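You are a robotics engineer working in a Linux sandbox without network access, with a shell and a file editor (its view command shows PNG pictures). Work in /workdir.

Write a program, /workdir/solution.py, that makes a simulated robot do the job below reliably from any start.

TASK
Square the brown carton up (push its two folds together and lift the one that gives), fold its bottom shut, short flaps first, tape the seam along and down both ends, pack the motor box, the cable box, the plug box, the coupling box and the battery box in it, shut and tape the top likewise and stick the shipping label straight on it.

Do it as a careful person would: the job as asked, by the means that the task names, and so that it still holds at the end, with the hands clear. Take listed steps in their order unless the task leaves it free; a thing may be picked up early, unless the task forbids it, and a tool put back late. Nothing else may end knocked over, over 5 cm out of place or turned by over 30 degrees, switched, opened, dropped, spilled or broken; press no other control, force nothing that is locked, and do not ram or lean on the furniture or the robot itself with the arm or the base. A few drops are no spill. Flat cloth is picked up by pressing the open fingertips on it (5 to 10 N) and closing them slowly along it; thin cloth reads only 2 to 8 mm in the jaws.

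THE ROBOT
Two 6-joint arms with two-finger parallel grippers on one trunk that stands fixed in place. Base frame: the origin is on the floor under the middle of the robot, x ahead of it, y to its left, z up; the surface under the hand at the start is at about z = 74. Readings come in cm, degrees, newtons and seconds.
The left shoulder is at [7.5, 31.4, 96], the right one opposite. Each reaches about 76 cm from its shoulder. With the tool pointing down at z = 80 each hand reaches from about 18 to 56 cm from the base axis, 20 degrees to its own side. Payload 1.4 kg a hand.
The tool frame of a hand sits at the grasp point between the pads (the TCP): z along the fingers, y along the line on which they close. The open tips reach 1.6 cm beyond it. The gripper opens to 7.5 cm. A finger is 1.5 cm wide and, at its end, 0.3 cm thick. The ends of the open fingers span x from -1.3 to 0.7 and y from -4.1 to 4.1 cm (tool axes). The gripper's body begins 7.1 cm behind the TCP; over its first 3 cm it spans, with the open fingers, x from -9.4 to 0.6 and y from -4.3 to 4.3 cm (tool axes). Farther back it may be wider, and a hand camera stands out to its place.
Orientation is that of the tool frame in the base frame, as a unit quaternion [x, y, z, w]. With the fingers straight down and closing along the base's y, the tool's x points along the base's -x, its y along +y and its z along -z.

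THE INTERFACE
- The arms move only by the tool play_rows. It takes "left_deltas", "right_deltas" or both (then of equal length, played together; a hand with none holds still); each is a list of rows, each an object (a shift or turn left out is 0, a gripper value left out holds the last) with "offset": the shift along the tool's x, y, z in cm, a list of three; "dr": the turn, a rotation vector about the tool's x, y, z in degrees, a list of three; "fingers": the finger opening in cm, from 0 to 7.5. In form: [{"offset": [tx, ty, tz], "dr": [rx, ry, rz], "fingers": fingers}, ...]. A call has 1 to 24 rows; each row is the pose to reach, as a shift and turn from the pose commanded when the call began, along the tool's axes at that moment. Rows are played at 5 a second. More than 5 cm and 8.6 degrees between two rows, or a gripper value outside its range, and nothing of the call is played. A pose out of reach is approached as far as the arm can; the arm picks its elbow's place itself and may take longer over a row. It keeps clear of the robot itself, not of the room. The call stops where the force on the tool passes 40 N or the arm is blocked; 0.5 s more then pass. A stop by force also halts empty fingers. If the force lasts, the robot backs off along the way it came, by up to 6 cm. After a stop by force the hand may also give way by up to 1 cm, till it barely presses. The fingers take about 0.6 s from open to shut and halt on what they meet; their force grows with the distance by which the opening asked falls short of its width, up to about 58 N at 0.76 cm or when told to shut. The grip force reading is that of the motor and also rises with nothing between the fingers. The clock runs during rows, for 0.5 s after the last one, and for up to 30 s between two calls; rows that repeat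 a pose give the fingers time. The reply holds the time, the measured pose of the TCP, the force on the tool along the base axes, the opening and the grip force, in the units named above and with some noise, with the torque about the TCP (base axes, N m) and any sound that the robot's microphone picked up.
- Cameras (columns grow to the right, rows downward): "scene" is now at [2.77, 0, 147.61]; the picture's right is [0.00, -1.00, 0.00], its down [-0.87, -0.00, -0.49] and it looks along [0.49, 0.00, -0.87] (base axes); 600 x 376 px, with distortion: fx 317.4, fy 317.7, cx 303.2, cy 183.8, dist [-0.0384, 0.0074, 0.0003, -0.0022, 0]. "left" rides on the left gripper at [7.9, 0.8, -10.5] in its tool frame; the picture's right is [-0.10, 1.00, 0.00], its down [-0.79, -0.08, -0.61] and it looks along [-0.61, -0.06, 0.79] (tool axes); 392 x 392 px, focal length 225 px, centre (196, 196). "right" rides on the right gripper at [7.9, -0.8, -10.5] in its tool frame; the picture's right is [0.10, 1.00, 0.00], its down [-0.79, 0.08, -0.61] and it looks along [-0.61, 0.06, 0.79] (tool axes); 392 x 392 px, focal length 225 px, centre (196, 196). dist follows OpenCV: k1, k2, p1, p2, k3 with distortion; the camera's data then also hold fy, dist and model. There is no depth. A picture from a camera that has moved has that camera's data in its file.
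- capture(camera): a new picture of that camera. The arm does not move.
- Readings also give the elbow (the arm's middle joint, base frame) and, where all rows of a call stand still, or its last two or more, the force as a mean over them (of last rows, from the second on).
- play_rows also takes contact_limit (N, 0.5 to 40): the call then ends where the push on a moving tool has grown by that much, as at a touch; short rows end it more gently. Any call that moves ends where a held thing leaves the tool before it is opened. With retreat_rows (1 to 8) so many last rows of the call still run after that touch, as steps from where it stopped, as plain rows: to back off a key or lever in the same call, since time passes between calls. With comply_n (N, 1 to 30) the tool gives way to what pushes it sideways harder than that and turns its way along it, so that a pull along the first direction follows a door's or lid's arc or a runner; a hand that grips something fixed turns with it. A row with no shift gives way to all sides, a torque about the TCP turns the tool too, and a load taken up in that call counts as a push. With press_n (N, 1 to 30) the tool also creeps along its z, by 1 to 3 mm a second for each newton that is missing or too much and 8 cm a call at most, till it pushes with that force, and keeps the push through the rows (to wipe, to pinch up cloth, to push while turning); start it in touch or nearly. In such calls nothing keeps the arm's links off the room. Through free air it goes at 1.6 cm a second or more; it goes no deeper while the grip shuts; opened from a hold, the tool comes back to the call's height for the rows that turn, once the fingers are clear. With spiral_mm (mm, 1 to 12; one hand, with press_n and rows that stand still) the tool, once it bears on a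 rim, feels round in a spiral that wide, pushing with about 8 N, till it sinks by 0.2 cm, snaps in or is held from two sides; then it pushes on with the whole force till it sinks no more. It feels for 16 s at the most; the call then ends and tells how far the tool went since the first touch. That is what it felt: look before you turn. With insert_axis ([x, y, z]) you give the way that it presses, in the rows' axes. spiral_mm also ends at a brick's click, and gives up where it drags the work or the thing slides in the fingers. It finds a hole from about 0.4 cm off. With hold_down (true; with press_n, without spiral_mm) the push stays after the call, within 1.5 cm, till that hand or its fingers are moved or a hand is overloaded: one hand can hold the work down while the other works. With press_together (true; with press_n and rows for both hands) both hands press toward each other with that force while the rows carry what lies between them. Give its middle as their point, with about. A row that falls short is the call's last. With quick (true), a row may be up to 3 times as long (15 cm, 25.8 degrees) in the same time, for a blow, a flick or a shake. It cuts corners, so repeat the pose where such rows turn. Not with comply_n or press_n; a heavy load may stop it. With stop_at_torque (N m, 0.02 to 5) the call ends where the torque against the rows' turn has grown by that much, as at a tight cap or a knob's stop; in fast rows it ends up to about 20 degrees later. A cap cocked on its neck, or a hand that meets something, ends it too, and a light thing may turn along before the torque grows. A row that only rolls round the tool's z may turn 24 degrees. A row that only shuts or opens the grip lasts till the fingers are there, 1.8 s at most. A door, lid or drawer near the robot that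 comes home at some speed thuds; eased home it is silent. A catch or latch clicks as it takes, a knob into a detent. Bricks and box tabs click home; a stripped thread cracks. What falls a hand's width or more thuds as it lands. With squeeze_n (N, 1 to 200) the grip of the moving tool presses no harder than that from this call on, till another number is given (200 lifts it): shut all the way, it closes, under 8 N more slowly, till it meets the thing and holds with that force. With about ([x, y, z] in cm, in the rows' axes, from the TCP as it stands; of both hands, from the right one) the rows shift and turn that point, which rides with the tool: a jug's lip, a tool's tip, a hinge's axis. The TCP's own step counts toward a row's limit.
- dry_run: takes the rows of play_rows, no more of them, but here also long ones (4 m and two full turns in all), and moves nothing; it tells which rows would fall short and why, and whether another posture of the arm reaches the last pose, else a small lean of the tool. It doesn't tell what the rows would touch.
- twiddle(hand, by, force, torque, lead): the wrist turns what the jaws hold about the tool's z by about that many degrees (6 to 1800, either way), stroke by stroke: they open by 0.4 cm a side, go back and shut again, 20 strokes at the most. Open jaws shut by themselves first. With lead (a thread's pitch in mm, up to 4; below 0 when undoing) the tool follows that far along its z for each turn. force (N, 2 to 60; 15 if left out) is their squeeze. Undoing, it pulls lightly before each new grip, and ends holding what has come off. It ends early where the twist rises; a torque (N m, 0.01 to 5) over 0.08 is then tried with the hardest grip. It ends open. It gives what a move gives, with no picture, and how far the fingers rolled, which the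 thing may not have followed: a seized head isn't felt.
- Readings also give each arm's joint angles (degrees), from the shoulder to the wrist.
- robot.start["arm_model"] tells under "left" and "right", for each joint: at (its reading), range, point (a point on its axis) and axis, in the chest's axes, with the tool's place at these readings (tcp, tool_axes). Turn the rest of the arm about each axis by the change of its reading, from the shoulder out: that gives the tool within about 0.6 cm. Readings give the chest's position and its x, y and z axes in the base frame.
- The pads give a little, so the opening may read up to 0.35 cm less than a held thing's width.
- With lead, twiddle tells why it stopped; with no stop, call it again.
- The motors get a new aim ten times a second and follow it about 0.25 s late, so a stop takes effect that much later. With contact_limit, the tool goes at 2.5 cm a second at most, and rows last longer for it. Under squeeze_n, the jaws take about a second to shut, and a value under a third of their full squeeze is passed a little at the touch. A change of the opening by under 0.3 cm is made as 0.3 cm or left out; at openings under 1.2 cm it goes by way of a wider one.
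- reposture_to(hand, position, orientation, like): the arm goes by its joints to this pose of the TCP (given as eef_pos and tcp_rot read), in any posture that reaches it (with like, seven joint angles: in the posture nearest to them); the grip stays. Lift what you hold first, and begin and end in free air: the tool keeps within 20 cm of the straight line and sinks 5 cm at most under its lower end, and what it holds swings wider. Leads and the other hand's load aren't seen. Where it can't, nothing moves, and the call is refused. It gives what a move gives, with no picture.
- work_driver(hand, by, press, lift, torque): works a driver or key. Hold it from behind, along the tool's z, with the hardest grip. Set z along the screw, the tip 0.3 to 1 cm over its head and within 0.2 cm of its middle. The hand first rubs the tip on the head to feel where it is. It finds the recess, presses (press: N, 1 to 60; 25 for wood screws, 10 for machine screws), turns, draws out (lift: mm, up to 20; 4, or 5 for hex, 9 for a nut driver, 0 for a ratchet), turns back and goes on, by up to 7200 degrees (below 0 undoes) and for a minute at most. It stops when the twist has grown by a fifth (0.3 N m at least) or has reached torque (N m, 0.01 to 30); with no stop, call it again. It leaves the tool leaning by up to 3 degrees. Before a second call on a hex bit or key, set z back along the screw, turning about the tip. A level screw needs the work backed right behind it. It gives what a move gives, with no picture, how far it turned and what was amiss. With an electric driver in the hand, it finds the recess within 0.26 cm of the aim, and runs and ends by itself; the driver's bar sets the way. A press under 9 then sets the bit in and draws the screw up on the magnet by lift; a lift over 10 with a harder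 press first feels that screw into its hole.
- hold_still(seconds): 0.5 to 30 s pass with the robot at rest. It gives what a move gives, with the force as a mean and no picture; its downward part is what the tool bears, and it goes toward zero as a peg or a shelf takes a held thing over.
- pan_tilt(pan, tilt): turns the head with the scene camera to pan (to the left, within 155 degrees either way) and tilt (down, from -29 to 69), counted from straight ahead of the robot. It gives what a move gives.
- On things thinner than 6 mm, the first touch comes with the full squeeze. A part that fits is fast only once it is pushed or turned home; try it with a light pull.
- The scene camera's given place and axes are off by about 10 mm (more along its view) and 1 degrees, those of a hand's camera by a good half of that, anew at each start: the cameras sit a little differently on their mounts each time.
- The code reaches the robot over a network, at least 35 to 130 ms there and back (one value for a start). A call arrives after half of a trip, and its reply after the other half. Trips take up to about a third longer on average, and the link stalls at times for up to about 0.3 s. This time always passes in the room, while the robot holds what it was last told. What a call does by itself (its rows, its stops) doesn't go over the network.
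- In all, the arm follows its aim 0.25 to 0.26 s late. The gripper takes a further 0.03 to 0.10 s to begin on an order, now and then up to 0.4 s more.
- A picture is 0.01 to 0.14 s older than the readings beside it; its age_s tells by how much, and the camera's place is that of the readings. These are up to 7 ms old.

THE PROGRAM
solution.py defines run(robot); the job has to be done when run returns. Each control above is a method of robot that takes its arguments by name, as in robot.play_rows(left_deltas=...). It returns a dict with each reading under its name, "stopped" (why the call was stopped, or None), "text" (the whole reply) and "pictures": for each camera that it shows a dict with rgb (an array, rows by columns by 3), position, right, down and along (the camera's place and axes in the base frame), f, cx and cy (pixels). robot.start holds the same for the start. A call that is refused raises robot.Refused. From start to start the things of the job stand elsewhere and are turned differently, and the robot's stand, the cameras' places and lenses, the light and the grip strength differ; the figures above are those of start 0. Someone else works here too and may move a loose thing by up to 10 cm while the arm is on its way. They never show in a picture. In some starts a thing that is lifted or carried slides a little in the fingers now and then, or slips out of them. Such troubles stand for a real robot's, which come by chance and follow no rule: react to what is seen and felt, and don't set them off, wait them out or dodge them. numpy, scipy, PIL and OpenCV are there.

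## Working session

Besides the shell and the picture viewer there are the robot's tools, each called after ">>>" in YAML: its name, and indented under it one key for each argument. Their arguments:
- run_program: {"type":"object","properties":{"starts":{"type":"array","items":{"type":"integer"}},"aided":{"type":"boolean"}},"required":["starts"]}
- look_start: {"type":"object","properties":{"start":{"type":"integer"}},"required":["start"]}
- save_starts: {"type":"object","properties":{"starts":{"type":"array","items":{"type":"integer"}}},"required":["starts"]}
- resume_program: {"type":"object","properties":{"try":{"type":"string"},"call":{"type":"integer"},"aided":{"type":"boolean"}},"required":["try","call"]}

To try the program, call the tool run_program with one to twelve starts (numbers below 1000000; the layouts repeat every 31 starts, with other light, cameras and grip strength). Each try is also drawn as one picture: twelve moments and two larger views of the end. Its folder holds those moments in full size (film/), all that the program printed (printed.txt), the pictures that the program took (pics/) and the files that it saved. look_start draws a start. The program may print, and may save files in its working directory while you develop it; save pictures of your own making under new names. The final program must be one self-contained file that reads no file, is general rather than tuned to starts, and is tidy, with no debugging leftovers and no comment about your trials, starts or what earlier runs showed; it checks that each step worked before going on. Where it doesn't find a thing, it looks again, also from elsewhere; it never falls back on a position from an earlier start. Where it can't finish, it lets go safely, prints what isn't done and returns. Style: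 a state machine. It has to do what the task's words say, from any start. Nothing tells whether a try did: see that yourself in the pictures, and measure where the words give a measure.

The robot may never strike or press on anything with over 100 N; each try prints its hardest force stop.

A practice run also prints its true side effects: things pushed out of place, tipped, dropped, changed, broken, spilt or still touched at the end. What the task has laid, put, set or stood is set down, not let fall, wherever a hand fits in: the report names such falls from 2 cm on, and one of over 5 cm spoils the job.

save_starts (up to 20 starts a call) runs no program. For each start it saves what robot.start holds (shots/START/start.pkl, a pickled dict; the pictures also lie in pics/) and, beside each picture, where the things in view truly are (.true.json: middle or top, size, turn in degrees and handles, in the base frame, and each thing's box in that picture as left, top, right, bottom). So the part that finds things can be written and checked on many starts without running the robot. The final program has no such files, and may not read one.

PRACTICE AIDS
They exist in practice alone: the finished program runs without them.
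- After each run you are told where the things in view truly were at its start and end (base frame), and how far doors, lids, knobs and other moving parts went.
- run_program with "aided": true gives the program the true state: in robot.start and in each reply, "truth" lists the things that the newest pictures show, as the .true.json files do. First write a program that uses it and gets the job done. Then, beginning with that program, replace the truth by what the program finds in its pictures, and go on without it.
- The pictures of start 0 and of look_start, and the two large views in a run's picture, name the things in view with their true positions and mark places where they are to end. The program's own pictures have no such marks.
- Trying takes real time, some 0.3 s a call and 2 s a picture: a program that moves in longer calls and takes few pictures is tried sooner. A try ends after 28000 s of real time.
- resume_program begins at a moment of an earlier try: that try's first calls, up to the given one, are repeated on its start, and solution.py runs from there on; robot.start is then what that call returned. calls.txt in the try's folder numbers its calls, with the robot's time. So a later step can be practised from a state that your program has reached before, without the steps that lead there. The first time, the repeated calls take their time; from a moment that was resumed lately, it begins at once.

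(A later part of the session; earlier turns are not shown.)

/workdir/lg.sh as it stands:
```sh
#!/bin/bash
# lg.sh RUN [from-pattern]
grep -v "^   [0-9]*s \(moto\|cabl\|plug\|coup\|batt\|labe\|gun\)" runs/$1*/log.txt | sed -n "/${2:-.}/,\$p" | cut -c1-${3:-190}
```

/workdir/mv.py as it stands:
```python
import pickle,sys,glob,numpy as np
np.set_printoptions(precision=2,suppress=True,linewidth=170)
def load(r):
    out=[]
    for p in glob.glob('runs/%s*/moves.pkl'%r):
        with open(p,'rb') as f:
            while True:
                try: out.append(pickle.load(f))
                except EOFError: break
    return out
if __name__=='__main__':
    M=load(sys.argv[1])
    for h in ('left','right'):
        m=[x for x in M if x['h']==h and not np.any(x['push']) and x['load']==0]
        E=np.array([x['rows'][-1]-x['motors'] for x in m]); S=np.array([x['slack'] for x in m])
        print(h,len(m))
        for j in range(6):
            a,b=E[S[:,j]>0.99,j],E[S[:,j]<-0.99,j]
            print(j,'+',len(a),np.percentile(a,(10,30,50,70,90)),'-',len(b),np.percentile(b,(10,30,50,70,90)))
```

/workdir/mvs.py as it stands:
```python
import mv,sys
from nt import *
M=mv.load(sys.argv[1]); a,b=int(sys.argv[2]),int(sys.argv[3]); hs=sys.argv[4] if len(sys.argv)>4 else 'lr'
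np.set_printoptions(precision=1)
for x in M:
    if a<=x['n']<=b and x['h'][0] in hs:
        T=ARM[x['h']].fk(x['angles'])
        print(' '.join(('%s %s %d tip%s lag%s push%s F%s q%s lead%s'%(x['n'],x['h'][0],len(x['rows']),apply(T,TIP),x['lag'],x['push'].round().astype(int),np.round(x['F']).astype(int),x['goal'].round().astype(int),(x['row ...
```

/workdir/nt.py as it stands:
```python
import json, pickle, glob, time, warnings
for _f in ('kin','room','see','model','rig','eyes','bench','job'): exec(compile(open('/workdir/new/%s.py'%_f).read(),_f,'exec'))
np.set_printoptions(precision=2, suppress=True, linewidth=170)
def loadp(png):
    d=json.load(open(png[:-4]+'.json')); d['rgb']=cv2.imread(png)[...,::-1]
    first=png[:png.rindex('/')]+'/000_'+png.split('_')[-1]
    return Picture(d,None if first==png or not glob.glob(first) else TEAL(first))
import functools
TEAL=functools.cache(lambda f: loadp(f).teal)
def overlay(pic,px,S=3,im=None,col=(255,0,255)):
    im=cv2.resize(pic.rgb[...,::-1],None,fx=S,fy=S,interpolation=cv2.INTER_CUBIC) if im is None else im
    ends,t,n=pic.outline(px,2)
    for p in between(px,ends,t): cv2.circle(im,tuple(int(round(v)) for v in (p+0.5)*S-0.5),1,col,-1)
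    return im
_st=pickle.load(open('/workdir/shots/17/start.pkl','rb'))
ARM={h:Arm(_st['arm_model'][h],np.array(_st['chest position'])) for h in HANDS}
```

View /workdir/runs/143_start81/film.png

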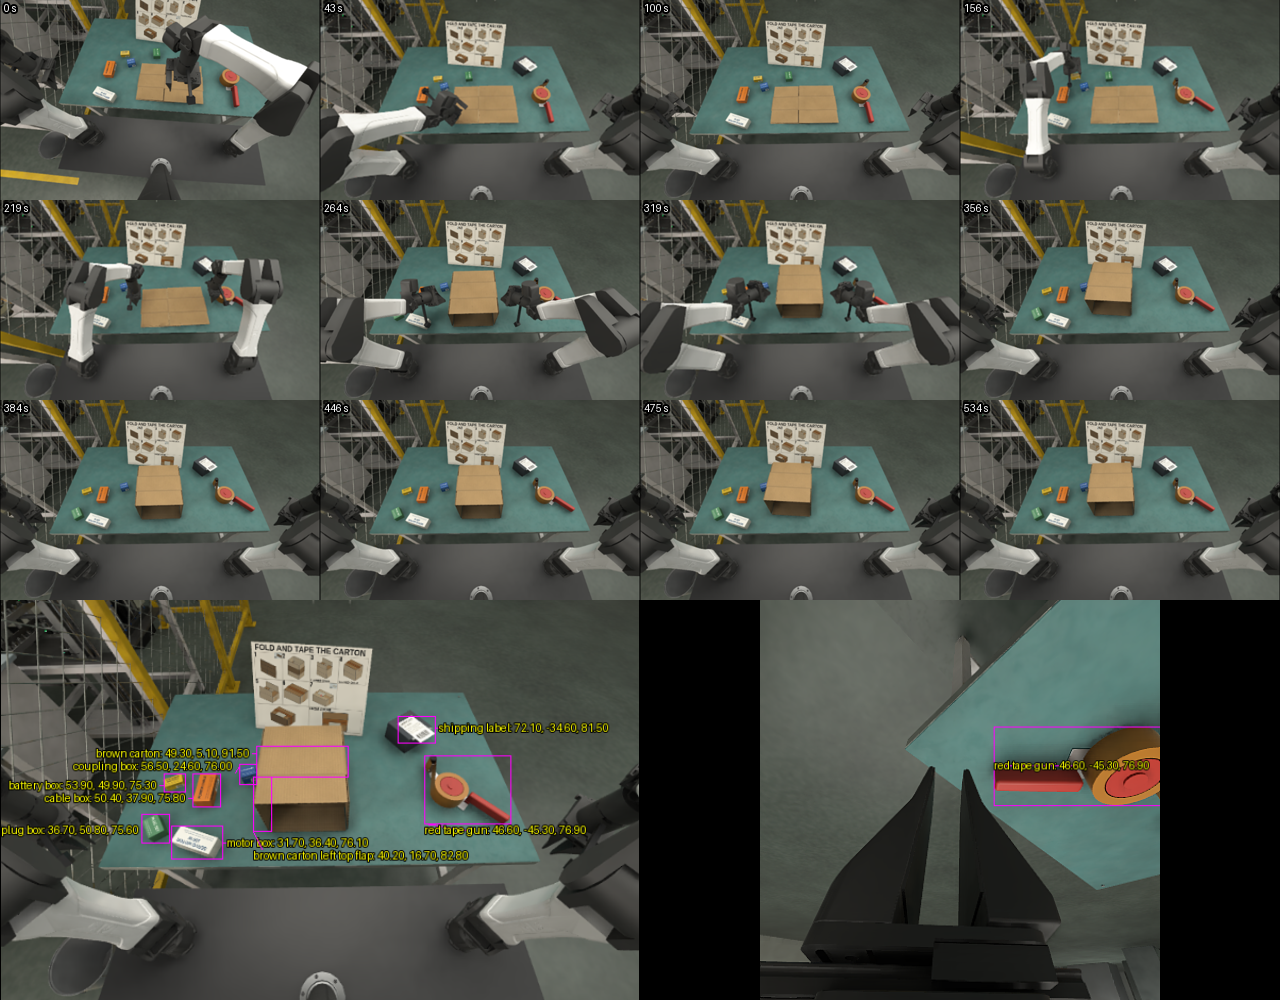

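```bash
cd /workdir && ./lg.sh 143_start76 "top_short" 200 | head -40; python3 mvs.py 143_start76 469 482 | cut -c1-170; echo; ./lg.sh 143_start80 "\] label" 200 | head -30; grep "labe(" runs/143_start80/log.txt
```

```text
[469 t=897] top_short cpu55
   471s carton [ 42   1 -33  91   1   1   1   0]  q0.93
Could not fold the top's short flaps: the near flap does not give.
   !! call 479 stopped: stopped in row 2 (left hand): the force on the tool passed its limit at 44 N (the readings are from after the stop); the commanded pose is now the measured one
[487 t=935] top_short cpu56
   488s carton [ 44  -1 -32  92   0   1   1   3]  q0.78
   500s carton [ 43   0 -33  92   0   1   1   4]  q0.78
[508 t=982] top_long cpu59
   510s carton [ 43   0 -33  92   0  69   1  69]  q0.92
[532 t=1033] tape_top cpu60
   534s carton [ 43   0 -34  92  52  90  53  90]  q0.96
   535s carton [ 43   0 -34  92  53  90  53  90]  q0.96
   547s carton [ 44  -2 -33  92  52  91  52  90]  q0.95
   549H gun(40 -46 35) q0.91
   560 held gun [ 0.  -0.  -0.2] [ 0.4 -5.5  0.1] q0.89
   592s carton [ 44  -2 -33  91  86  90  90  90]  q0.97
   593 taped [10. -1. -0. -0. -1.  1.  1. -1. -0.  0.  0.]
Could not tape the top: the tape does not cover the whole seam.
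[598 t=1168] tape_top cpu65
   599s carton [ 44  -2 -33  91  86  90  90  90]  q0.97
   600 taped [11. -1.  1. -0. -0.  0. -1. -1. -1.  1. -0.]
   601s carton [ 44  -2 -33  91  86  90  90  90]  q0.97
   602s carton [ 44  -2 -33  91  86  90  90  90]  q0.97
   604H gun(40 -46 35) q0.92
   615 held gun [-0.1 -0.  -0.2] [ 0.4 -5.7  0.1] q0.87
   645s carton [ 44  -2 -33  91  87  90  90  90]  q0.97
   646 taped [42. 46. 47. 48. 50. 51. 19. -1. -1.  0.  1.]
Could not tape the top: the tape does not cover the whole seam.
[651 t=1270] tape_top cpu69
470 l 20 tip[23.6 51.1 93.8] lag[-0. 0. 0.1] push[0 0 0] F[5 4 2] q[-50 0 110 60 90 0] lead[0 -1 1 1 1 -1]
472 l 23 tip[27.7 9.1 90.3] lag[0. -0.1 0.1] push[0 0 0] F[-1 -1 3] q[53 -32 163 -10 107 10] lead[0 0 1 -2 1 -1]
472 r 23 tip[54.8 -7. 91.3] lag[0.2 0.3 0.1] push[0 0 0] F[-9 -2 0] q[12 49 58 51 56 37] lead[0 1 -1 -1 -1 1]
473 r 2 tip[54.9 -7. 91.3] lag[0.3 0.3 0.1] push[0 0 0] F[11 2 2] q[12 49 58 51 56 37] lead[0 -2 1 -1 -1 1]
474 l 2 tip[27.7 9.1 90.3] lag[0.1 -0.1 0.1] push[0 0 0] F[-2 -1 4] q[53 -32 163 -10 107 10] lead[0 1 1 -1 1 -1]
474 r 2 tip[54.5 -7.1 90.9] lag[-0.1 0.2 -0.4] push[0 0 0] F[12 1 1] q[12 49 58 51 56 37] lead[0 -2 1 0 -1 1]
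475 r 2 tip[54.3 -7.1 91.1] lag[-0.3 0.2 -0.2] push[0 0 0] F[0 0 -4] q[12 49 58 51 56 37] lead[0 -2 -1 1 -1 1]
478 l 25 tip[32.9 5.9 82.9] lag[-2.4 1.6 1.6] push[-1 1 -3] F[-19 13 30] q[43 15 131 -1 96 8] lead[-1 7 1 -6 -1 1]
478 r 25 tip[48. -3.2 81.7] lag[1. -0.8 -0.1] push[1 -1 -3] F[-10 -5 3] q[28 55 57 60 83 46] lead[1 2 0 1 1 0]
480 l 2 tip[33.3 5.5 83.4] lag[-0. 0.1 -0. ] push[0 0 0] F[1 -1 3] q[44 10 130 10 96 8] lead[0 0 0 0 0 0]
481 l 9 tip[35.9 6.7 88.4] lag[-1.7 1.2 -1.3] push[0 0 0] F[-4 1 -3] q[39 9 114 25 93 4] lead[-1 -2 -2 -3 -1 -1]
482 r 2 tip[48.1 -2.9 81.8] lag[0. 0.3 -0. ] push[0 0 0] F[-1 0 1] q[27 56 57 59 86 46] lead[0 0 0 1 1 0]

[542 t=1035] label cpu47
   544s carton [ 45  -2 -34  92  85  90  93  90]  q0.91
   556s carton [48  3 21 91 87 90 94 90]  q0.94
   557s carton [48  3 21 91 87 90 95 90]  q0.94
   560H label UNSEEN q0.43
Could not stick the label on: the label is no longer where it was.
[566 t=1089] label cpu50
   567s carton [48  3 21 91 88 90 95 90]  q0.93
   568 label None q0.00 None
   569s carton [48  3 21 91 88 91 96 90]  q0.92
   583s carton [48  3 23 91 89 91 96 90]  q0.95
   584s carton [48  3 23 91 88 91 96 90]  q0.94
   587H label UNSEEN q0.44
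Could not stick the label on: the label is no longer where it was.
[593 t=1135] label cpu53
   594s carton [48  3 23 91 88 91 96 90]  q0.95
   595 label None q0.00 None
   596s carton [48  3 23 91 89 91 96 90]  q0.95
   597s carton [48  3 23 91 89 92 96 90]  q0.95
   602H label UNSEEN q0.39
Could not stick the label on: the label is no longer where it was.
[608 t=1155] label cpu54
   609s carton [48  3 23 91 89 92 96 90]  q0.93
   610 label None q0.00 None
   611s carton [48  3 23 91 89 92 96 90]  q0.95
   612s carton [48  3 23 91 89 93 96 90]  q0.95
   615H label UNSEEN q0.44
Could not stick the label on: the label is no longer where it was.
[621 t=1173] label cpu56
   60s labe(75 -23 -4) q0.86
   567s labe(75 -23 -3) q0.87
   594s labe(75 -23 -3) q0.86
   609s labe(75 -23 -3) q0.86
```

```bash
cd /workdir && cat new/eyes.py | sed -n 95,224p
```

```text
                bias, shift, mount = errors[h]
                px.append(pic.project(points, pose(shift) @ rig.ideal[h].fk(pic.readings + bias) @ self.seat[h] @ mount))
            return px
        sights = [(pic, "brown", "table") for pic in [scene] + [pic for _, pic in pics]]
        arm = (0.5, 0.4, 0.6, 2.2, 1.6, 1.7, 0.15, 0.1, 0.1, 0.35, 0.35, 0.7, 0.35, 0.35, 0.45)
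        x, misfits = fit(draw, sights, (*place[:3], 0, 0, self.SLANT, *np.zeros(36)), (4, 4, 3, 0.1, 0.2, 0.2, 0.6, 0.6, 1.7, 0.6, 0.6, 0.7) + arm * 2,
                         (40, 40, 30, 20, 12, 8, 5, 4, 3, 3), 3)
        if np.mean([len(m) > 50 and np.median(np.abs(m)) < 1.5 for m in misfits]) < 0.7:
            raise Trouble("the views of the carton do not agree")
        self.mount["scene"] = nudge(x[6:12])
        for h, (bias, shift, self.mount[h]) in arms(x).items():
            rig.correct(h, bias, shift)
        return vec(*x[:3], 2)

    def flat_carton(self, pic):
        """Place, yaw and corner angle of the flat carton, in a picture whose camera is known only roughly."""
        for px in pic.patches("brown", 2000, 21):
            (x, y), sides, angle = cv2.minAreaRect(pic.on_level(px, TABLE + 0.8)[:, :2].astype(np.float32))
            if 35 < max(sides) < 48 and 22 < min(sides) < 33:
                yaw = wrap(angle + 90 * (sides[0] > sides[1]), 180)
                return vec(x - 8.5 * sin(yaw), y + 8.5 * cos(yaw), yaw, 2)
        return None

    def surroundings(self, pic):
        """Note the table's outline, the fence that runs along its left side and the white board that stands at its back."""
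        self.table = cv2.convexHull(pic.on_level(np.vstack(pic.patches("table", 1500)), TABLE)[:, :2].astype(np.float32))
        fixtures = self.rig.room.things["fixtures"] = [block(pose((60, self.table[..., 1].max() + self.FENCE + 10, 100)), (240, 20, 200))]
        for px in pic.patches("white", 2500):
            p = pic.on_level(px, TABLE)
            foot = p[p[:, 0] < np.percentile(p[:, 0], 1) + 8]
            if foot[:, 0].min() > 55:
                x, (low, high) = np.percentile(foot[:, 0], 3), np.percentile(foot[:, 1], (0, 100))
                fixtures.append(block(pose((x + 12, (low + high) / 2, TABLE + 15)), (24, high - low, 30)))
                break

    def inside_table(self, p):
        return cv2.pointPolygonTest(self.table, (float(p[0]), float(p[1])), True)

    def middles(self, pic, colours, height, areas, taken=(), glare=""):
        """Where on the table the patches of these colours lie whose size, in square cm, is in the given range; not in the blocks taken.

        glare names colours that part of a patch may show instead."""
        for px in pic.patches(colours + glare):
            p = pic.on_level(px.mean(0), height)
            area = len(px) * (apply(inv(pic.T), p)[2] / pic.f[0]) ** 2
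            if areas[0] < area < areas[1] and sample(pic.mask(colours), px).sum() > 6:
                if self.inside_table(p) > -2 and not (taken and distances(p, taken).min() < 1):
                    yield tuple((2 * p[:2]).round() / 2)

    def carton(self, pic, shape, guess, spread, angles):
        """The values of the carton's shape near the guess or, failing that, with one of these corner angles anywhere its colour is."""
        sight, reaches = (pic, self.CARD, "table white"), (20, 14, 9, 6, 4, 3, 2, 2)
        score, values = match(sight, shape, [guess], spread, reaches)
        if score < 0.62 and angles:
            guesses = [guess]
            for angle in angles:
                middle = corners(shape(vec(*guess[:3], angle, *guess[4:]))).mean((0, 1))
                guesses += [vec(*(guess[:2] + p - middle[:2]), guess[2] + yaw, angle, *guess[4:])
                            for p in self.middles(pic, self.CARD, middle[2], (200, 2000)) for yaw in (0, -25, 25, -50, 50)]
            score, values = match(sight, shape, guesses, spread, reaches)
        return values if score > 0.45 else None

    def thing(self, pic, name, near=None, taken=()):
        """The pose of a box, the gun or the label: about the pose near, or else anywhere but in the blocks taken."""
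        guesses = None if near is None else [(*near[:2, 3], bearing(near[:3, 0]))]
        if name in BOXES:
            return self.box(pic, name, guesses, taken)
        return self.gun(pic, guesses) if name == "gun" else self.label(pic, guesses, taken)

    def level(self, sight, shape, height, guesses, spread, reaches):
        """How well a thing that lies level at this height fits, and its pose. Seen from a hand, the height may be a little off."""
        spread = (*spread, 0.01 if sight[0].hand is None else 0.3)
        score, values = match(sight, lambda v: shape(flat(*v)), [(*guess, height) for guess in guesses], spread, reaches)
        return (score, flat(*values)) if score and abs(values[3] - height) < 2.2 else (0, None)

    def box(self, pic, name, guesses, taken):
        """Glare may make a box look grey or brown, and at the table's edge it stands against the floor.

        One that has fallen may lie on another side; then its size is noted anew."""
        size, colour = self.size[name], BOXES[name][1]
        sights = (pic, colour + " grey", "table brown"), (pic, colour + " grey brown tape", "table"), (pic, colour, "not " + colour)

        def laid(size, *search):
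            return max(((*self.level(sight, lambda T: [block(T, size)], TABLE + size[2] / 2, *search), size) for sight in sights), key=first)
        if guesses:
            score, T, _ = laid(size, guesses, (1, 1, 8), (14, 9, 6, 4, 3, 2))
            return T if score > 0.55 else None
        areas = size[0] * size[1] * vec(0.25, 3)
        middles = {p for glare in ("", " grey brown") for p in self.middles(pic, colour, TABLE + 0.7 * size[2], areas, taken, glare)}
        search = [(*p, yaw) for p in middles for yaw in range(0, 180, 30)], (2, 2, 25), (6, 5, 4, 3, 2, 2)
        best = laid(size, *search)
        if best[0] < 0.7:
            sides = [s for s in itertools.permutations(size) if s[2] < 7.5 and (s[0] > s[1]) == (size[0] > size[1])]
            best = max((laid(s, *search) for s in sides), key=lambda found: found[0] + 0.12 * (found[2] == size))
        if best[0] < 0.55:
            return None
        self.size[name] = best[2]
        return best[1]

    def gun(self, pic, guesses):
        if not guesses:
            middles = np.array(list(self.middles(pic, "red", GUN_HEIGHT + 2, (8, 70))))
            pairs = [(hub, bearing(hub - handle) - bearing(HUB - HANDLE)) for hub, handle in itertools.permutations(middles, 2)
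                     if 9 < np.linalg.norm(hub - handle) < 16]
            guesses = [(*(hub - (turn(Z, yaw) @ HUB)[:2]), yaw) for hub, yaw in pairs]
        sight = (pic, "red", "table tape brown orange")
        score, values = match(sight, lambda v: red_parts(flat(*v, GUN_HEIGHT)), guesses, (1.5, 1.5, 6), (14, 9, 6, 4, 3, 2))
        return flat(*values, GUN_HEIGHT) if score > 0.5 else None

    def label(self, pic, guesses, taken=(), height=LABEL_HEIGHT):
        guesses = guesses or [(*p, yaw) for p in self.middles(pic, "paper", height, (35, 130), taken) for yaw in (0, -30, 30, -60, 60)]
        score, T = self.level((pic, "paper", "not paper"), lambda T: [block(T, LABEL)], height, guesses, (2, 2, 20), (8, 6, 4, 3, 2, 2))
        return T if score > 0.5 else None

    def taped(self, pic, points, across):
        """Whether there is tape at all of these points: it shows less blue than the card on either side of it."""
        blue = sample(pic.tint[..., 1], pic.project(points[:, None] + np.outer((-5.5, 5.5, -1.2, 0, 1.2), across)))
        return (blue[:, :2].min(1) - blue[:, 2:].min(1)).min() > 0.12

    def held(self, hand, name, grip):
        """The tool's pose in the frame of the box or gun that it holds, which may have slid or turned between the pads."""
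        pic = self.capture(hand)
        sight = (pic, "orange tape yellow", "not orange tape yellow red") if name == "gun" else (pic, BOXES[name][1] + " white", "table brown")

        def shape(values):
            T = pic.hand @ nudge(values) @ inv(grip)
            return disc(T @ pose(HUB), 5.33, 4.8) if name == "gun" else [block(T, self.size[name])]
        guesses = [(0, 0, 0, 0, angle, 0) for angle in (0, -8, 8)]
        score, values = match(sight, shape, guesses, (0.6, 0.15, 0.4, 0.7, 5, 0.7), (30, 20, 12, 8, 5, 3, 3))
        return grip @ inv(nudge(values)) if score > 0.35 else None
```

```bash
cd /workdir && python3 sight.py 143_start80 557:label 560:label -c && cp view/a.png view/b.png; python3 sight.py 143_start76 471:carton 488:carton 593 646 >/dev/null; sed -n 30,60p sight.py; sed -n 1,62p new/see.py
```

```text
if __name__=='__main__':
    ims=[]
    for a in sys.argv[2:]:
        if a[0]=='-': continue
        n,_,name=a.partition(':'); pic,R=get(sys.argv[1],int(n),name or None)
        S=2; im=cv2.resize(pic.rgb[...,::-1],None,fx=S,fy=S,interpolation=cv2.INTER_CUBIC)
        for r in R:
            b=shapes(r,r[1])
            if b: overlay(pic,pic.project(corners(b)),S,im,(255,0,255) if r[2] else (0,0,255))
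        out=[im]+([cv2.resize(classes(pic),None,fx=S,fy=S,interpolation=0)] if '-c' in sys.argv else [])
        for im in out: ims.append(cv2.resize(im[:,224:976] if im.shape[1]>800 else im,(600,600),interpolation=cv2.INTER_AREA))
    k=2 if len(ims) in (2,4) else min(3,len(ims))
    while len(ims)%k: ims.append(ims[0]*0)
    cv2.imwrite('view/a.png',np.vstack([np.hstack(ims[i:i+k]) for i in range(0,len(ims),k)]))


CORNERS = np.array([(x, y, z) for x in (-1, 1) for y in (-1, 1) for z in (-1, 1)], float)
COLOURS = {  # log red/green and log blue/green, less those of the table
    "table": [(0, 0)], "grey": [(0.34, 0)], "brown": [(0.52, -0.3)], "tape": [(0.7, -0.62)],
    "orange": [(0.9, -0.75), (0.9, -1.1)], "yellow": [(0.42, -0.8), (0.5, -1.3)],
    "green": [(-0.2, -0.32), (0.02, -0.24)], "blue": [(-0.2, 0.5), (0.05, 0.33)], "red": [(1.15, -0.08)]}


def corners(blocks):
    """The eight corners of each block."""
    T = np.array([T for T, _ in blocks])
    return np.einsum("bij,bkj->bki", T[:, :3, :3], CORNERS * np.array([half for _, half in blocks])[:, None]) + T[:, None, :3, 3]


def sample(image, px):
    px = np.asarray(px, np.float32)
    return cv2.remap(image, px.reshape(len(px), -1, 2), None, cv2.INTER_LINEAR).reshape(px.shape[:-1] + image.shape[2:])


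def between(px, ends, t):
    """Points part of the way between pairs of projected corners."""
    px = px.reshape(-1, 2)
    return px[ends[:, 0]] * (1 - t[:, None]) + px[ends[:, 1]] * t[:, None]


def commonest_teal(tints):
    """The least red of the colours that are common among these."""
    counts, reds, blues = np.histogram2d(*tints.T, bins=60, range=((-0.9, 0.3), (-0.6, 0.6)))
    counts = cv2.GaussianBlur(counts, (0, 0), 1)
    i, j = np.argwhere((counts == cv2.dilate(counts, np.ones((7, 7)))) & (counts > 0.12 * counts.max()))[0]
    return vec(reds[i], blues[j]) + 0.01


class Picture:
    """A picture without its lens's distortion, its pixels sorted by colour, and the camera's pose T."""

    def __init__(self, pic, teal=None):
        """teal is the table's colour as this camera shows it; if it is not given, the table must fill much of the picture."""
        u, _, vt = np.linalg.svd(np.column_stack([pic["right"], pic["down"], pic["along"]]))
        self.T, self.hand = pose(pic["position"], u @ vt), None
        self.f = vec(pic["f"], pic.get("fy", pic["f"]))
        self.c = vec(pic["cx"], pic["cy"]) - 0.5
        K = np.array([[self.f[0], 0, self.c[0]], [0, self.f[1], self.c[1]], [0, 0, 1]])
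        self.rgb = cv2.undistort(np.ascontiguousarray(pic["rgb"]), K, np.array(pic.get("dist", np.zeros(5)), float))
        smooth = cv2.GaussianBlur(self.rgb.astype(np.float32), (0, 0), 0.6) + 4
        tint = np.log(smooth[..., ::2] / smooth[..., 1:2])
        table = (np.abs(tint - (commonest_teal(tint[smooth[..., 1] > 50]) if teal is None else teal[:2])).max(-1) < 0.08) & (smooth[..., 1] > 50)
        self.teal = np.median(np.dstack([tint, smooth[..., 1]])[table], 0) if teal is None or table.mean() > 0.05 else teal
        self.tint, self.light = tint - self.teal[:2], smooth[..., 1] / self.teal[2]
        self.look = np.dstack([self.tint, 0.15 * np.minimum(self.light, 1.8)])
        unlike = np.array([np.min([((self.tint - np.float32(t)) ** 2).sum(-1) for t in tints], 0) for tints in COLOURS.values()])
        unlike[list(COLOURS).index("grey")] -= (self.light > 1.35) & (smooth.min(-1) > 205)  # overexposed white has lost its tint
        for d, nearest in zip(unlike, unlike == unlike.min(0)):  # a thin fringe of mixed colour goes to what lies beside it
            d += 10 - 10 * cv2.dilate(cv2.erode(nearest.astype(np.uint8), np.ones((3, 3))), np.ones((7, 7)))
        lit = smooth.max(-1) > 0.17 * self.teal[2]
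        self.colour = {name: nearest & lit for name, nearest in zip(COLOURS, unlike == unlike.min(0))}
        self.colour["white"] = self.colour["grey"] & (self.light > 0.85)
        self.colour["dark"] = self.colour["grey"] & (self.light < 0.7) | ~lit
        self.colour["paper"] = self.colour["white"] & (self.light > 0.7 * cv2.dilate(self.light, np.ones((41, 41))))
        self.masks = {}
```

View /workdir/view/b.png

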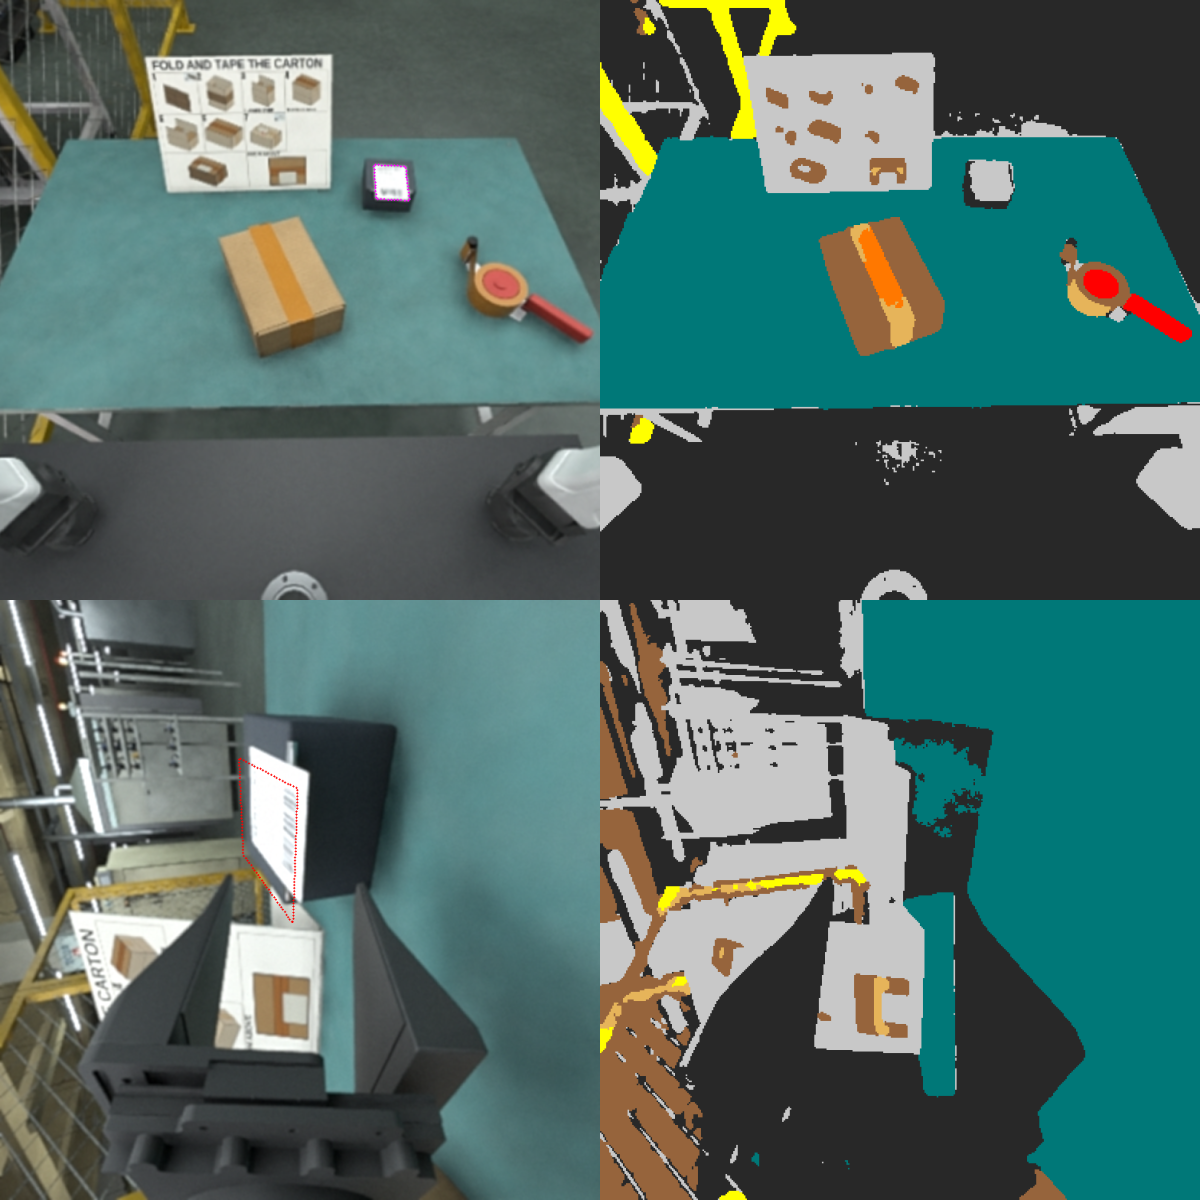

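View /workdir/view/a.png

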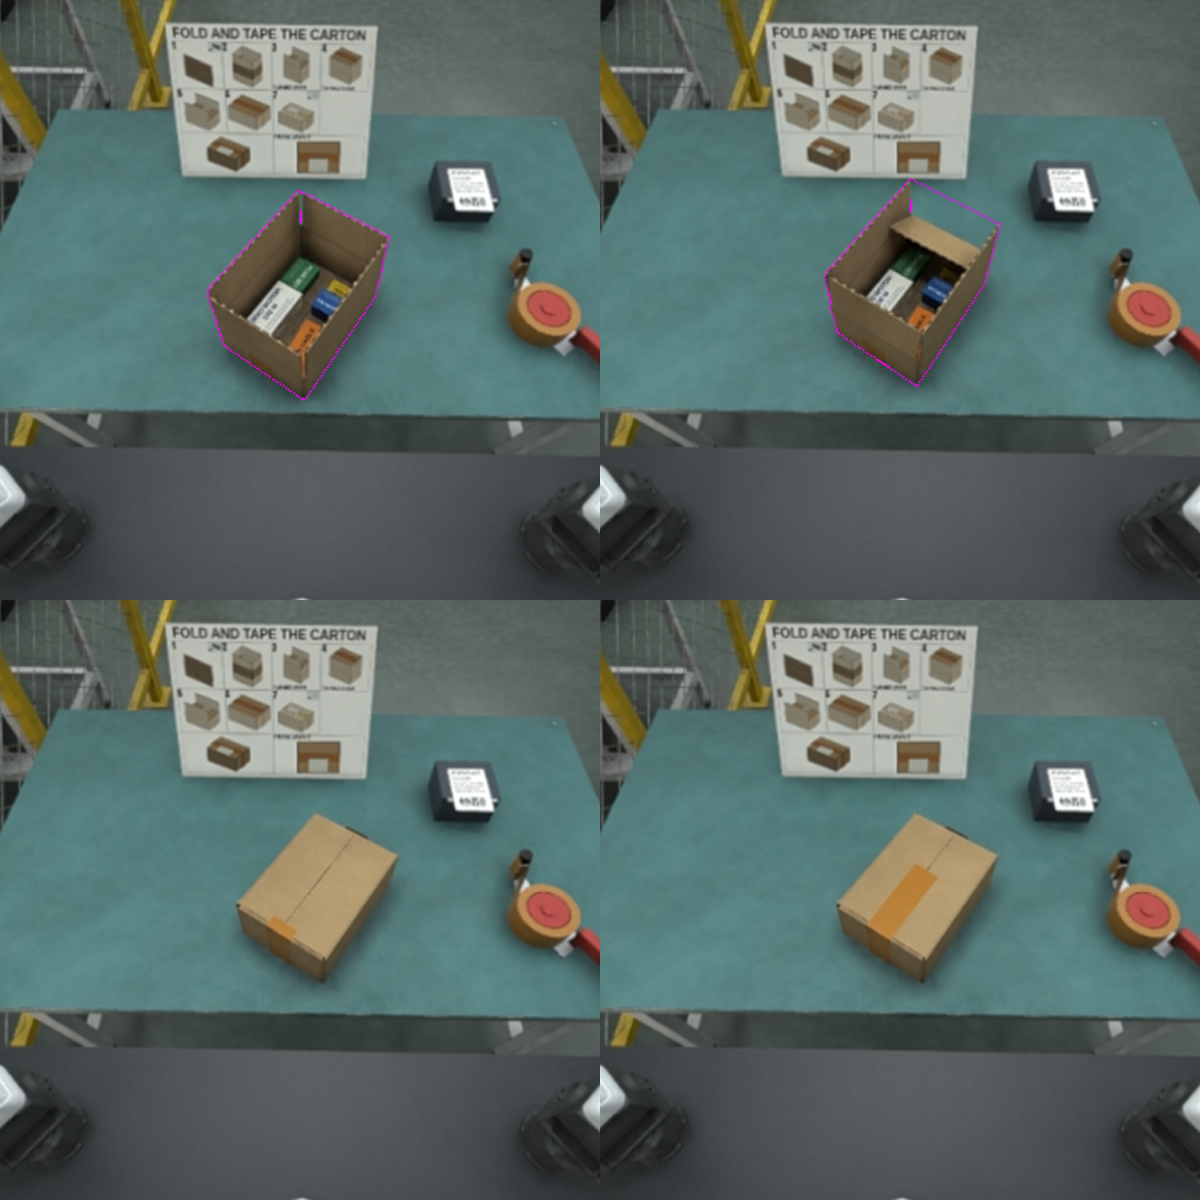

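```bash
cd /workdir && python3 mvs.py 143_start76 553 580 | cut -c1-150; sed -n 62,180p new/see.py; python3 sight.py 143_start76 559:carton 560 614:carton 615
```

```text
553 r 6 tip[36.7 -50.5 79.7] lag[0.2 -0.1 0.4] push[0 0 0] F[1 1 -8] q[-47 28 114 36 75 98] lead[0 -2 -2 1 -5 -1]
555 r 33 tip[62. -9.9 100. ] lag[0.2 0.3 0.3] push[0 0 0] F[-11 -2 -5] q[ 8 32 88 -8 43 -19] lead[0 0 -3 -6 -2 -2]
555 l 33 tip[37.5 1.6 92.2] lag[-0.2 0.2 -0.1] push[0 0 0] F[1 1 2] q[44 11 107 27 96 9] lead[1 1 0 1 1 1]
556 r 2 tip[62. -9.9 100.1] lag[0.3 0.2 0.3] push[0 0 0] F[-10 -1 -5] q[ 8 32 88 -8 43 -19] lead[0 0 -3 -6 -2 -2]
556 l 2 tip[37.5 1.7 92.2] lag[-0.2 0.2 -0.2] push[0 0 0] F[-5 6 -3] q[44 11 107 27 96 9] lead[1 1 -2 1 1 -1]
557 r 2 tip[61.6 -9.8 99.5] lag[-0.4 0.2 -0.2] push[0 0 0] F[1 0 1] q[ 8 32 88 -8 43 -19] lead[0 0 -1 -3 -2 -2]
557 l 2 tip[37.6 1.5 92.2] lag[-0. 0.1 -0.1] push[0 0 0] F[-4 6 -3] q[44 11 107 27 96 9] lead[1 1 -2 1 1 0]
558 r 2 tip[61.8 -9.8 99.6] lag[-0.2 0.2 -0.1] push[0 0 0] F[-11 -2 -5] q[ 8 32 88 -8 43 -19] lead[0 0 -3 -3 0 -2]
561 l 10 tip[37.5 1.4 84.5] lag[-0.2 -0. 0.2] push[ 0 0 -14] F[0 1 15] q[44 18 118 9 96 9] lead[0 5 4 7 0 0]
562 r 3 tip[60.4 -8.5 98.6] lag[0.2 0.4 0.4] push[0 0 0] F[5 0 -7] q[10 31 88 -1 47 -22] lead[0 -4 -1 -2 1 -2]
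563 r 2 tip[60.4 -8.8 98.2] lag[-0. -0.1 -0. ] push[0 0 0] F[11 1 -3] q[10 31 88 -1 47 -22] lead[0 -4 0 -3 0 -1]
564 r 9 tip[58.7 -7.6 102. ] lag[-0.5 0.7 0.2] push[-6 4 1] F[5 -5 -9] q[11 26 87 5 48 -22] lead[2 -3 -1 5 -7 9]
565 r 8 tip[56.6 -6.5 105. ] lag[-0.6 0.6 -0.2] push[0 0 0] F[10 2 -2] q[14 20 88 8 52 -22] lead[0 -4 0 -6 1 -2]
566 r 15 tip[47. -0.9 104.1] lag[-0.6 -0.8 -0.7] push[-1 1 -8] F[6 0 6] q[29 4 110 -2 67 -20] lead[1 0 2 1 0 2]
567 l 16 tip[45.4 13.4 91.4] lag[0.1 0.2 0.1] push[0 0 0] F[-6 2 -2] q[21 12 108 25 83 -10] lead[0 1 -2 1 -1 -1]
568 r 13 tip[36.9 6.1 102.7] lag[-0.6 -1.7 -0.7] push[-1 1 -8] F[1 0 5] q[55 -2 123 -13 98 -29] lead[1 1 2 0 -1 3]
569 r 16 tip[25.8 13.8 97.3] lag[-0.2 -2.1 -0.7] push[-1 1 -7] F[0 -8 2] q[84 17 125 -36 133 -49] lead[1 2 -2 -4 -3 3]
570 l 13 tip[47.8 3.3 88.2] lag[-0. 0.1 -0.1] push[0 0 0] F[-10 0 0] q[16 39 85 35 30 -67] lead[-1 2 -1 1 -2 -1]
571 l 12 tip[46.6 -0.6 84.4] lag[0.6 -0.1 0.1] push[ 0 0 -14] F[0 1 14] q[21 43 89 24 31 -63] lead[0 5 3 4 10 1]
572 r 2 tip[23.7 16.1 97.6] lag[-0.8 0.7 -0.8] push[-1 1 -6] F[-1 -6 0] q[86 19 123 -37 136 -51] lead[0 1 -1 -3 0 1]
573 r 2 tip[21.8 16.7 96.7] lag[-1.3 1.5 -2. ] push[-1 0 -3] F[0 -7 -3] q[89 20 123 -37 138 -50] lead[0 0 -2 -2 3 -2]
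574 r 6 tip[22.3 15.3 95. ] lag[-0.2 -0.7 -0.5] push[6 -4 0] F[-6 4 0] q[90 23 125 -42 139 -49] lead[-2 1 1 0 7 -8]
575 r 4 tip[22.7 16. 91.7] lag[0.1 -0.4 -0.2] push[7 -4 -1] F[-9 4 0] q[89 30 125 -50 139 -50] lead[-3 1 1 1 6 -10]
576 r 6 tip[20.9 17.4 93.7] lag[0.1 0.4 0.3] push[0 0 0] F[1 -1 -8] q[91 26 123 -40 139 -42] lead[0 -3 -2 0 1 -1]
577 r 8 tip[19.6 14. 98.8] lag[0.2 0.1 0.4] push[0 0 0] F[0 7 -4] q[89 6 126 -19 130 -17] lead[0 -2 0 -1 0 0]
578 l 10 tip[48. 3.3 89.1] lag[0.2 0.1 -0.2] push[0 0 0] F[-1 -1 -3] q[16 39 84 37 30 -67] lead[0 -2 -1 1 -1 -1]
580 l 26 tip[23.7 51. 93.8] lag[0. -0. 0.1] push[0 0 0] F[4 5 2] q[-50 0 110 60 90 0] lead[-1 -1 1 1 1 1]

    def mask(self, colours):
        """The pixels of any of these colours; with "not" before them, all others."""
        if colours not in self.masks:
            names = colours.split()
            self.masks[colours] = (np.any([self.colour[name] for name in names if name != "not"], 0) != ("not" in names)).astype(np.float32)
        return self.masks[colours]

    def patches(self, colours, least=12, width=1):
        """The pixels of each patch of these colours, the largest first; without the parts that are narrower than width."""
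        mask = cv2.morphologyEx(self.mask(colours).astype(np.uint8), cv2.MORPH_OPEN, np.ones((2, 2), np.uint8), anchor=(0, 0))
        mask = cv2.morphologyEx(mask, cv2.MORPH_CLOSE, np.ones((3, 3), np.uint8))
        mask = cv2.morphologyEx(mask, cv2.MORPH_OPEN, cv2.getStructuringElement(cv2.MORPH_ELLIPSE, (width, width)))
        _, labels, stats, _ = cv2.connectedComponentsWithStats(mask)
        return [np.argwhere(labels == i)[:, ::-1] for i in 1 + np.argsort(-stats[1:, 4])[:16] if stats[i, 4] >= least]

    def project(self, p, T=None):
        """Pixels of points; NaN for those that are not before the camera."""
        q = apply(inv(self.T if T is None else T), p)
        return q[..., :2] / np.where(q[..., 2:] > 1, q[..., 2:], np.nan) * self.f + self.c

    def on_level(self, px, z):
        xy = (np.asarray(px, float) - self.c) / self.f
        d = np.concatenate([xy, np.ones(xy.shape[:-1] + (1,))], -1) @ self.T[:3, :3].T
        return self.T[:3, 3] + d * ((z - self.T[2, 3]) / d[..., 2:])

    def outline(self, px, spacing=2.5):
        """Points on the outline of projected blocks: the two corners that each lies between, how far along, and its normal."""
        ends, lines = [], []
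        for b in np.flatnonzero(np.isfinite(px).all((1, 2))):
            hull = 8 * b + cv2.convexHull(px[b].astype(np.float32), returnPoints=False).ravel()
            ends.append(np.column_stack([hull, np.roll(hull, -1)]))
        if not ends:
            return np.zeros((0, 2), int), np.zeros(0), np.zeros((0, 2))
        starts = np.cumsum([0] + [len(e) for e in ends[:-1]])
        ends, px = np.vstack(ends), px.reshape(-1, 2)
        a, d = px[ends[:, 0]], px[ends[:, 1]] - px[ends[:, 0]]
        length = np.linalg.norm(d, axis=1)
        normal = d[:, ::-1] * (1, -1) / (length[:, None] + 1e-9)
        count = np.minimum(length / spacing + 0.4, 200).astype(int)
        i = np.repeat(np.arange(len(ends)), count)
        t = (np.arange(len(i)) - (np.cumsum(count) - count)[i] + 0.5) / count[i]
        at = a[i] + d[i] * t[:, None]
        outside = np.maximum.reduceat((at + 0.3 * normal[i]) @ normal.T - (a * normal).sum(1), starts, 1).min(1) > 0
        keep = outside & (at > 3).all(1) & (at < vec(*self.rgb.shape[1::-1]) - 4).all(1)
        return ends[i[keep]], t[keep], normal[i[keep]]

    def edges(self, px, colours, ground, reach):
        """Look across the outline, up to reach pixels either way, for where the colours give way to those of the ground.

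        Gives the outline's points for which such an edge is seen, and how far along its normal each edge lies."""
        ends, t, normal = self.outline(px)
        if not len(t):
            return ends, t, normal, t
        at = between(px, ends, t)
        steps = np.arange(-reach - 3, reach + 3.1, 0.5)
        line = at[:, None] + normal[:, None] * steps[:, None]
        own, other = (sample(self.mask(c), line) for c in (colours, ground))
        total = np.cumsum(own - other, 1)
        best = 6 + np.argmax((total - 0.002 * np.abs(steps))[:, 6:-6], 1)
        rows, near = np.arange(len(t))[:, None], best[:, None] + np.arange(-5, 7)
        seen = (own[rows, near[:, :5]].mean(1) > 0.6) & (other[rows, near[:, -3:]].mean(1) > 0.5)
        tint = sample(self.look, line[rows, near])
        inner, outer = tint[:, :2].mean(1, keepdims=True), tint[:, -2:].mean(1, keepdims=True)
        share = ((tint - outer) * (inner - outer)).sum(-1) / (((inner - outer) ** 2).sum(-1) + 1e-6)
        shift = steps[near[:, 0]] - 0.25 + 0.5 * share.clip(0, 1).sum(1)
        return ends[seen], t[seen], normal[seen], ((at * normal).sum(1) + shift)[seen]


def misfit(px, edges):
    """By how many pixels the projected blocks' outline misses each edge."""
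    ends, t, normal, level = edges
    return np.nan_to_num((between(px, ends, t) * normal).sum(1) - level)


def fit(draw, sights, guess, spread, reaches, noise=1):
    """The values for which outlines lie best on the edges seen, and the misfits in each sight.

    draw(values) gives projected blocks for each sight, which is a picture, the thing's colours and the ground's.
    The values keep to the guess within about their spread where the pictures, good to noise pixels, don't tell."""
    guess, spread = vec(*guess), vec(*spread)
    x = guess
    for reach in reaches:
        edges = [pic.edges(px, colours, ground, reach) for px, (pic, colours, ground) in zip(draw(x), sights)]

        def errors(x):
            return np.concatenate([misfit(px, e) for px, e in zip(draw(x), edges)])
        r = errors(x)
        J = np.column_stack([(errors(x + d) - r) * 1e3 for d in np.diag(spread) * 1e-3])
        step = np.zeros(len(x))
        for scale in (0.5, 0.3, 0.2):
            w = 1 / (1 + ((r + J @ step) / max(scale * reach, 0.5)) ** 2) / max(noise, reach / 3) ** 2
            step = -np.linalg.solve(J.T * w @ J + np.eye(len(x)), J.T * w @ r + (x - guess) / spread)
        x = x + step * spread
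    return x, [misfit(px, e) for px, e in zip(draw(x), edges)]


def agreement(sight, px):
    """The share of the blocks' outline, as far as nothing hides it, along which the picture shows an edge."""
    pic, colours, ground = sight
    ends, t, normal = pic.outline(px)
    if len(t) < 8:
        return 0.0
    beside = between(px, ends, t) + 2 * normal
    open_to_view = (sample(pic.mask(colours) + pic.mask(ground), beside) > 0.5).sum()
    size = np.ptp(between(px, ends, t), axis=0).max()
    misses = misfit(px, pic.edges(px, colours, ground, 3)) / min(0.9 + size / 120, 2.5)
    return np.exp(-misses ** 2).sum() / max(open_to_view, 0.5 * len(t))


def match(sight, shape, guesses, spread, reaches):
    """How well shape(values) fits the picture at best, from any of the guesses, and those values."""
    def draw(values):
        return [sight[0].project(corners(shape(values)))]
    best = (0.0, None)
    for guess in guesses:
        values = fit(draw, [sight], guess, spread, reaches)[0]
        best = max(best, (agreement(sight, draw(values)[0]), values), key=first)
    return best
```

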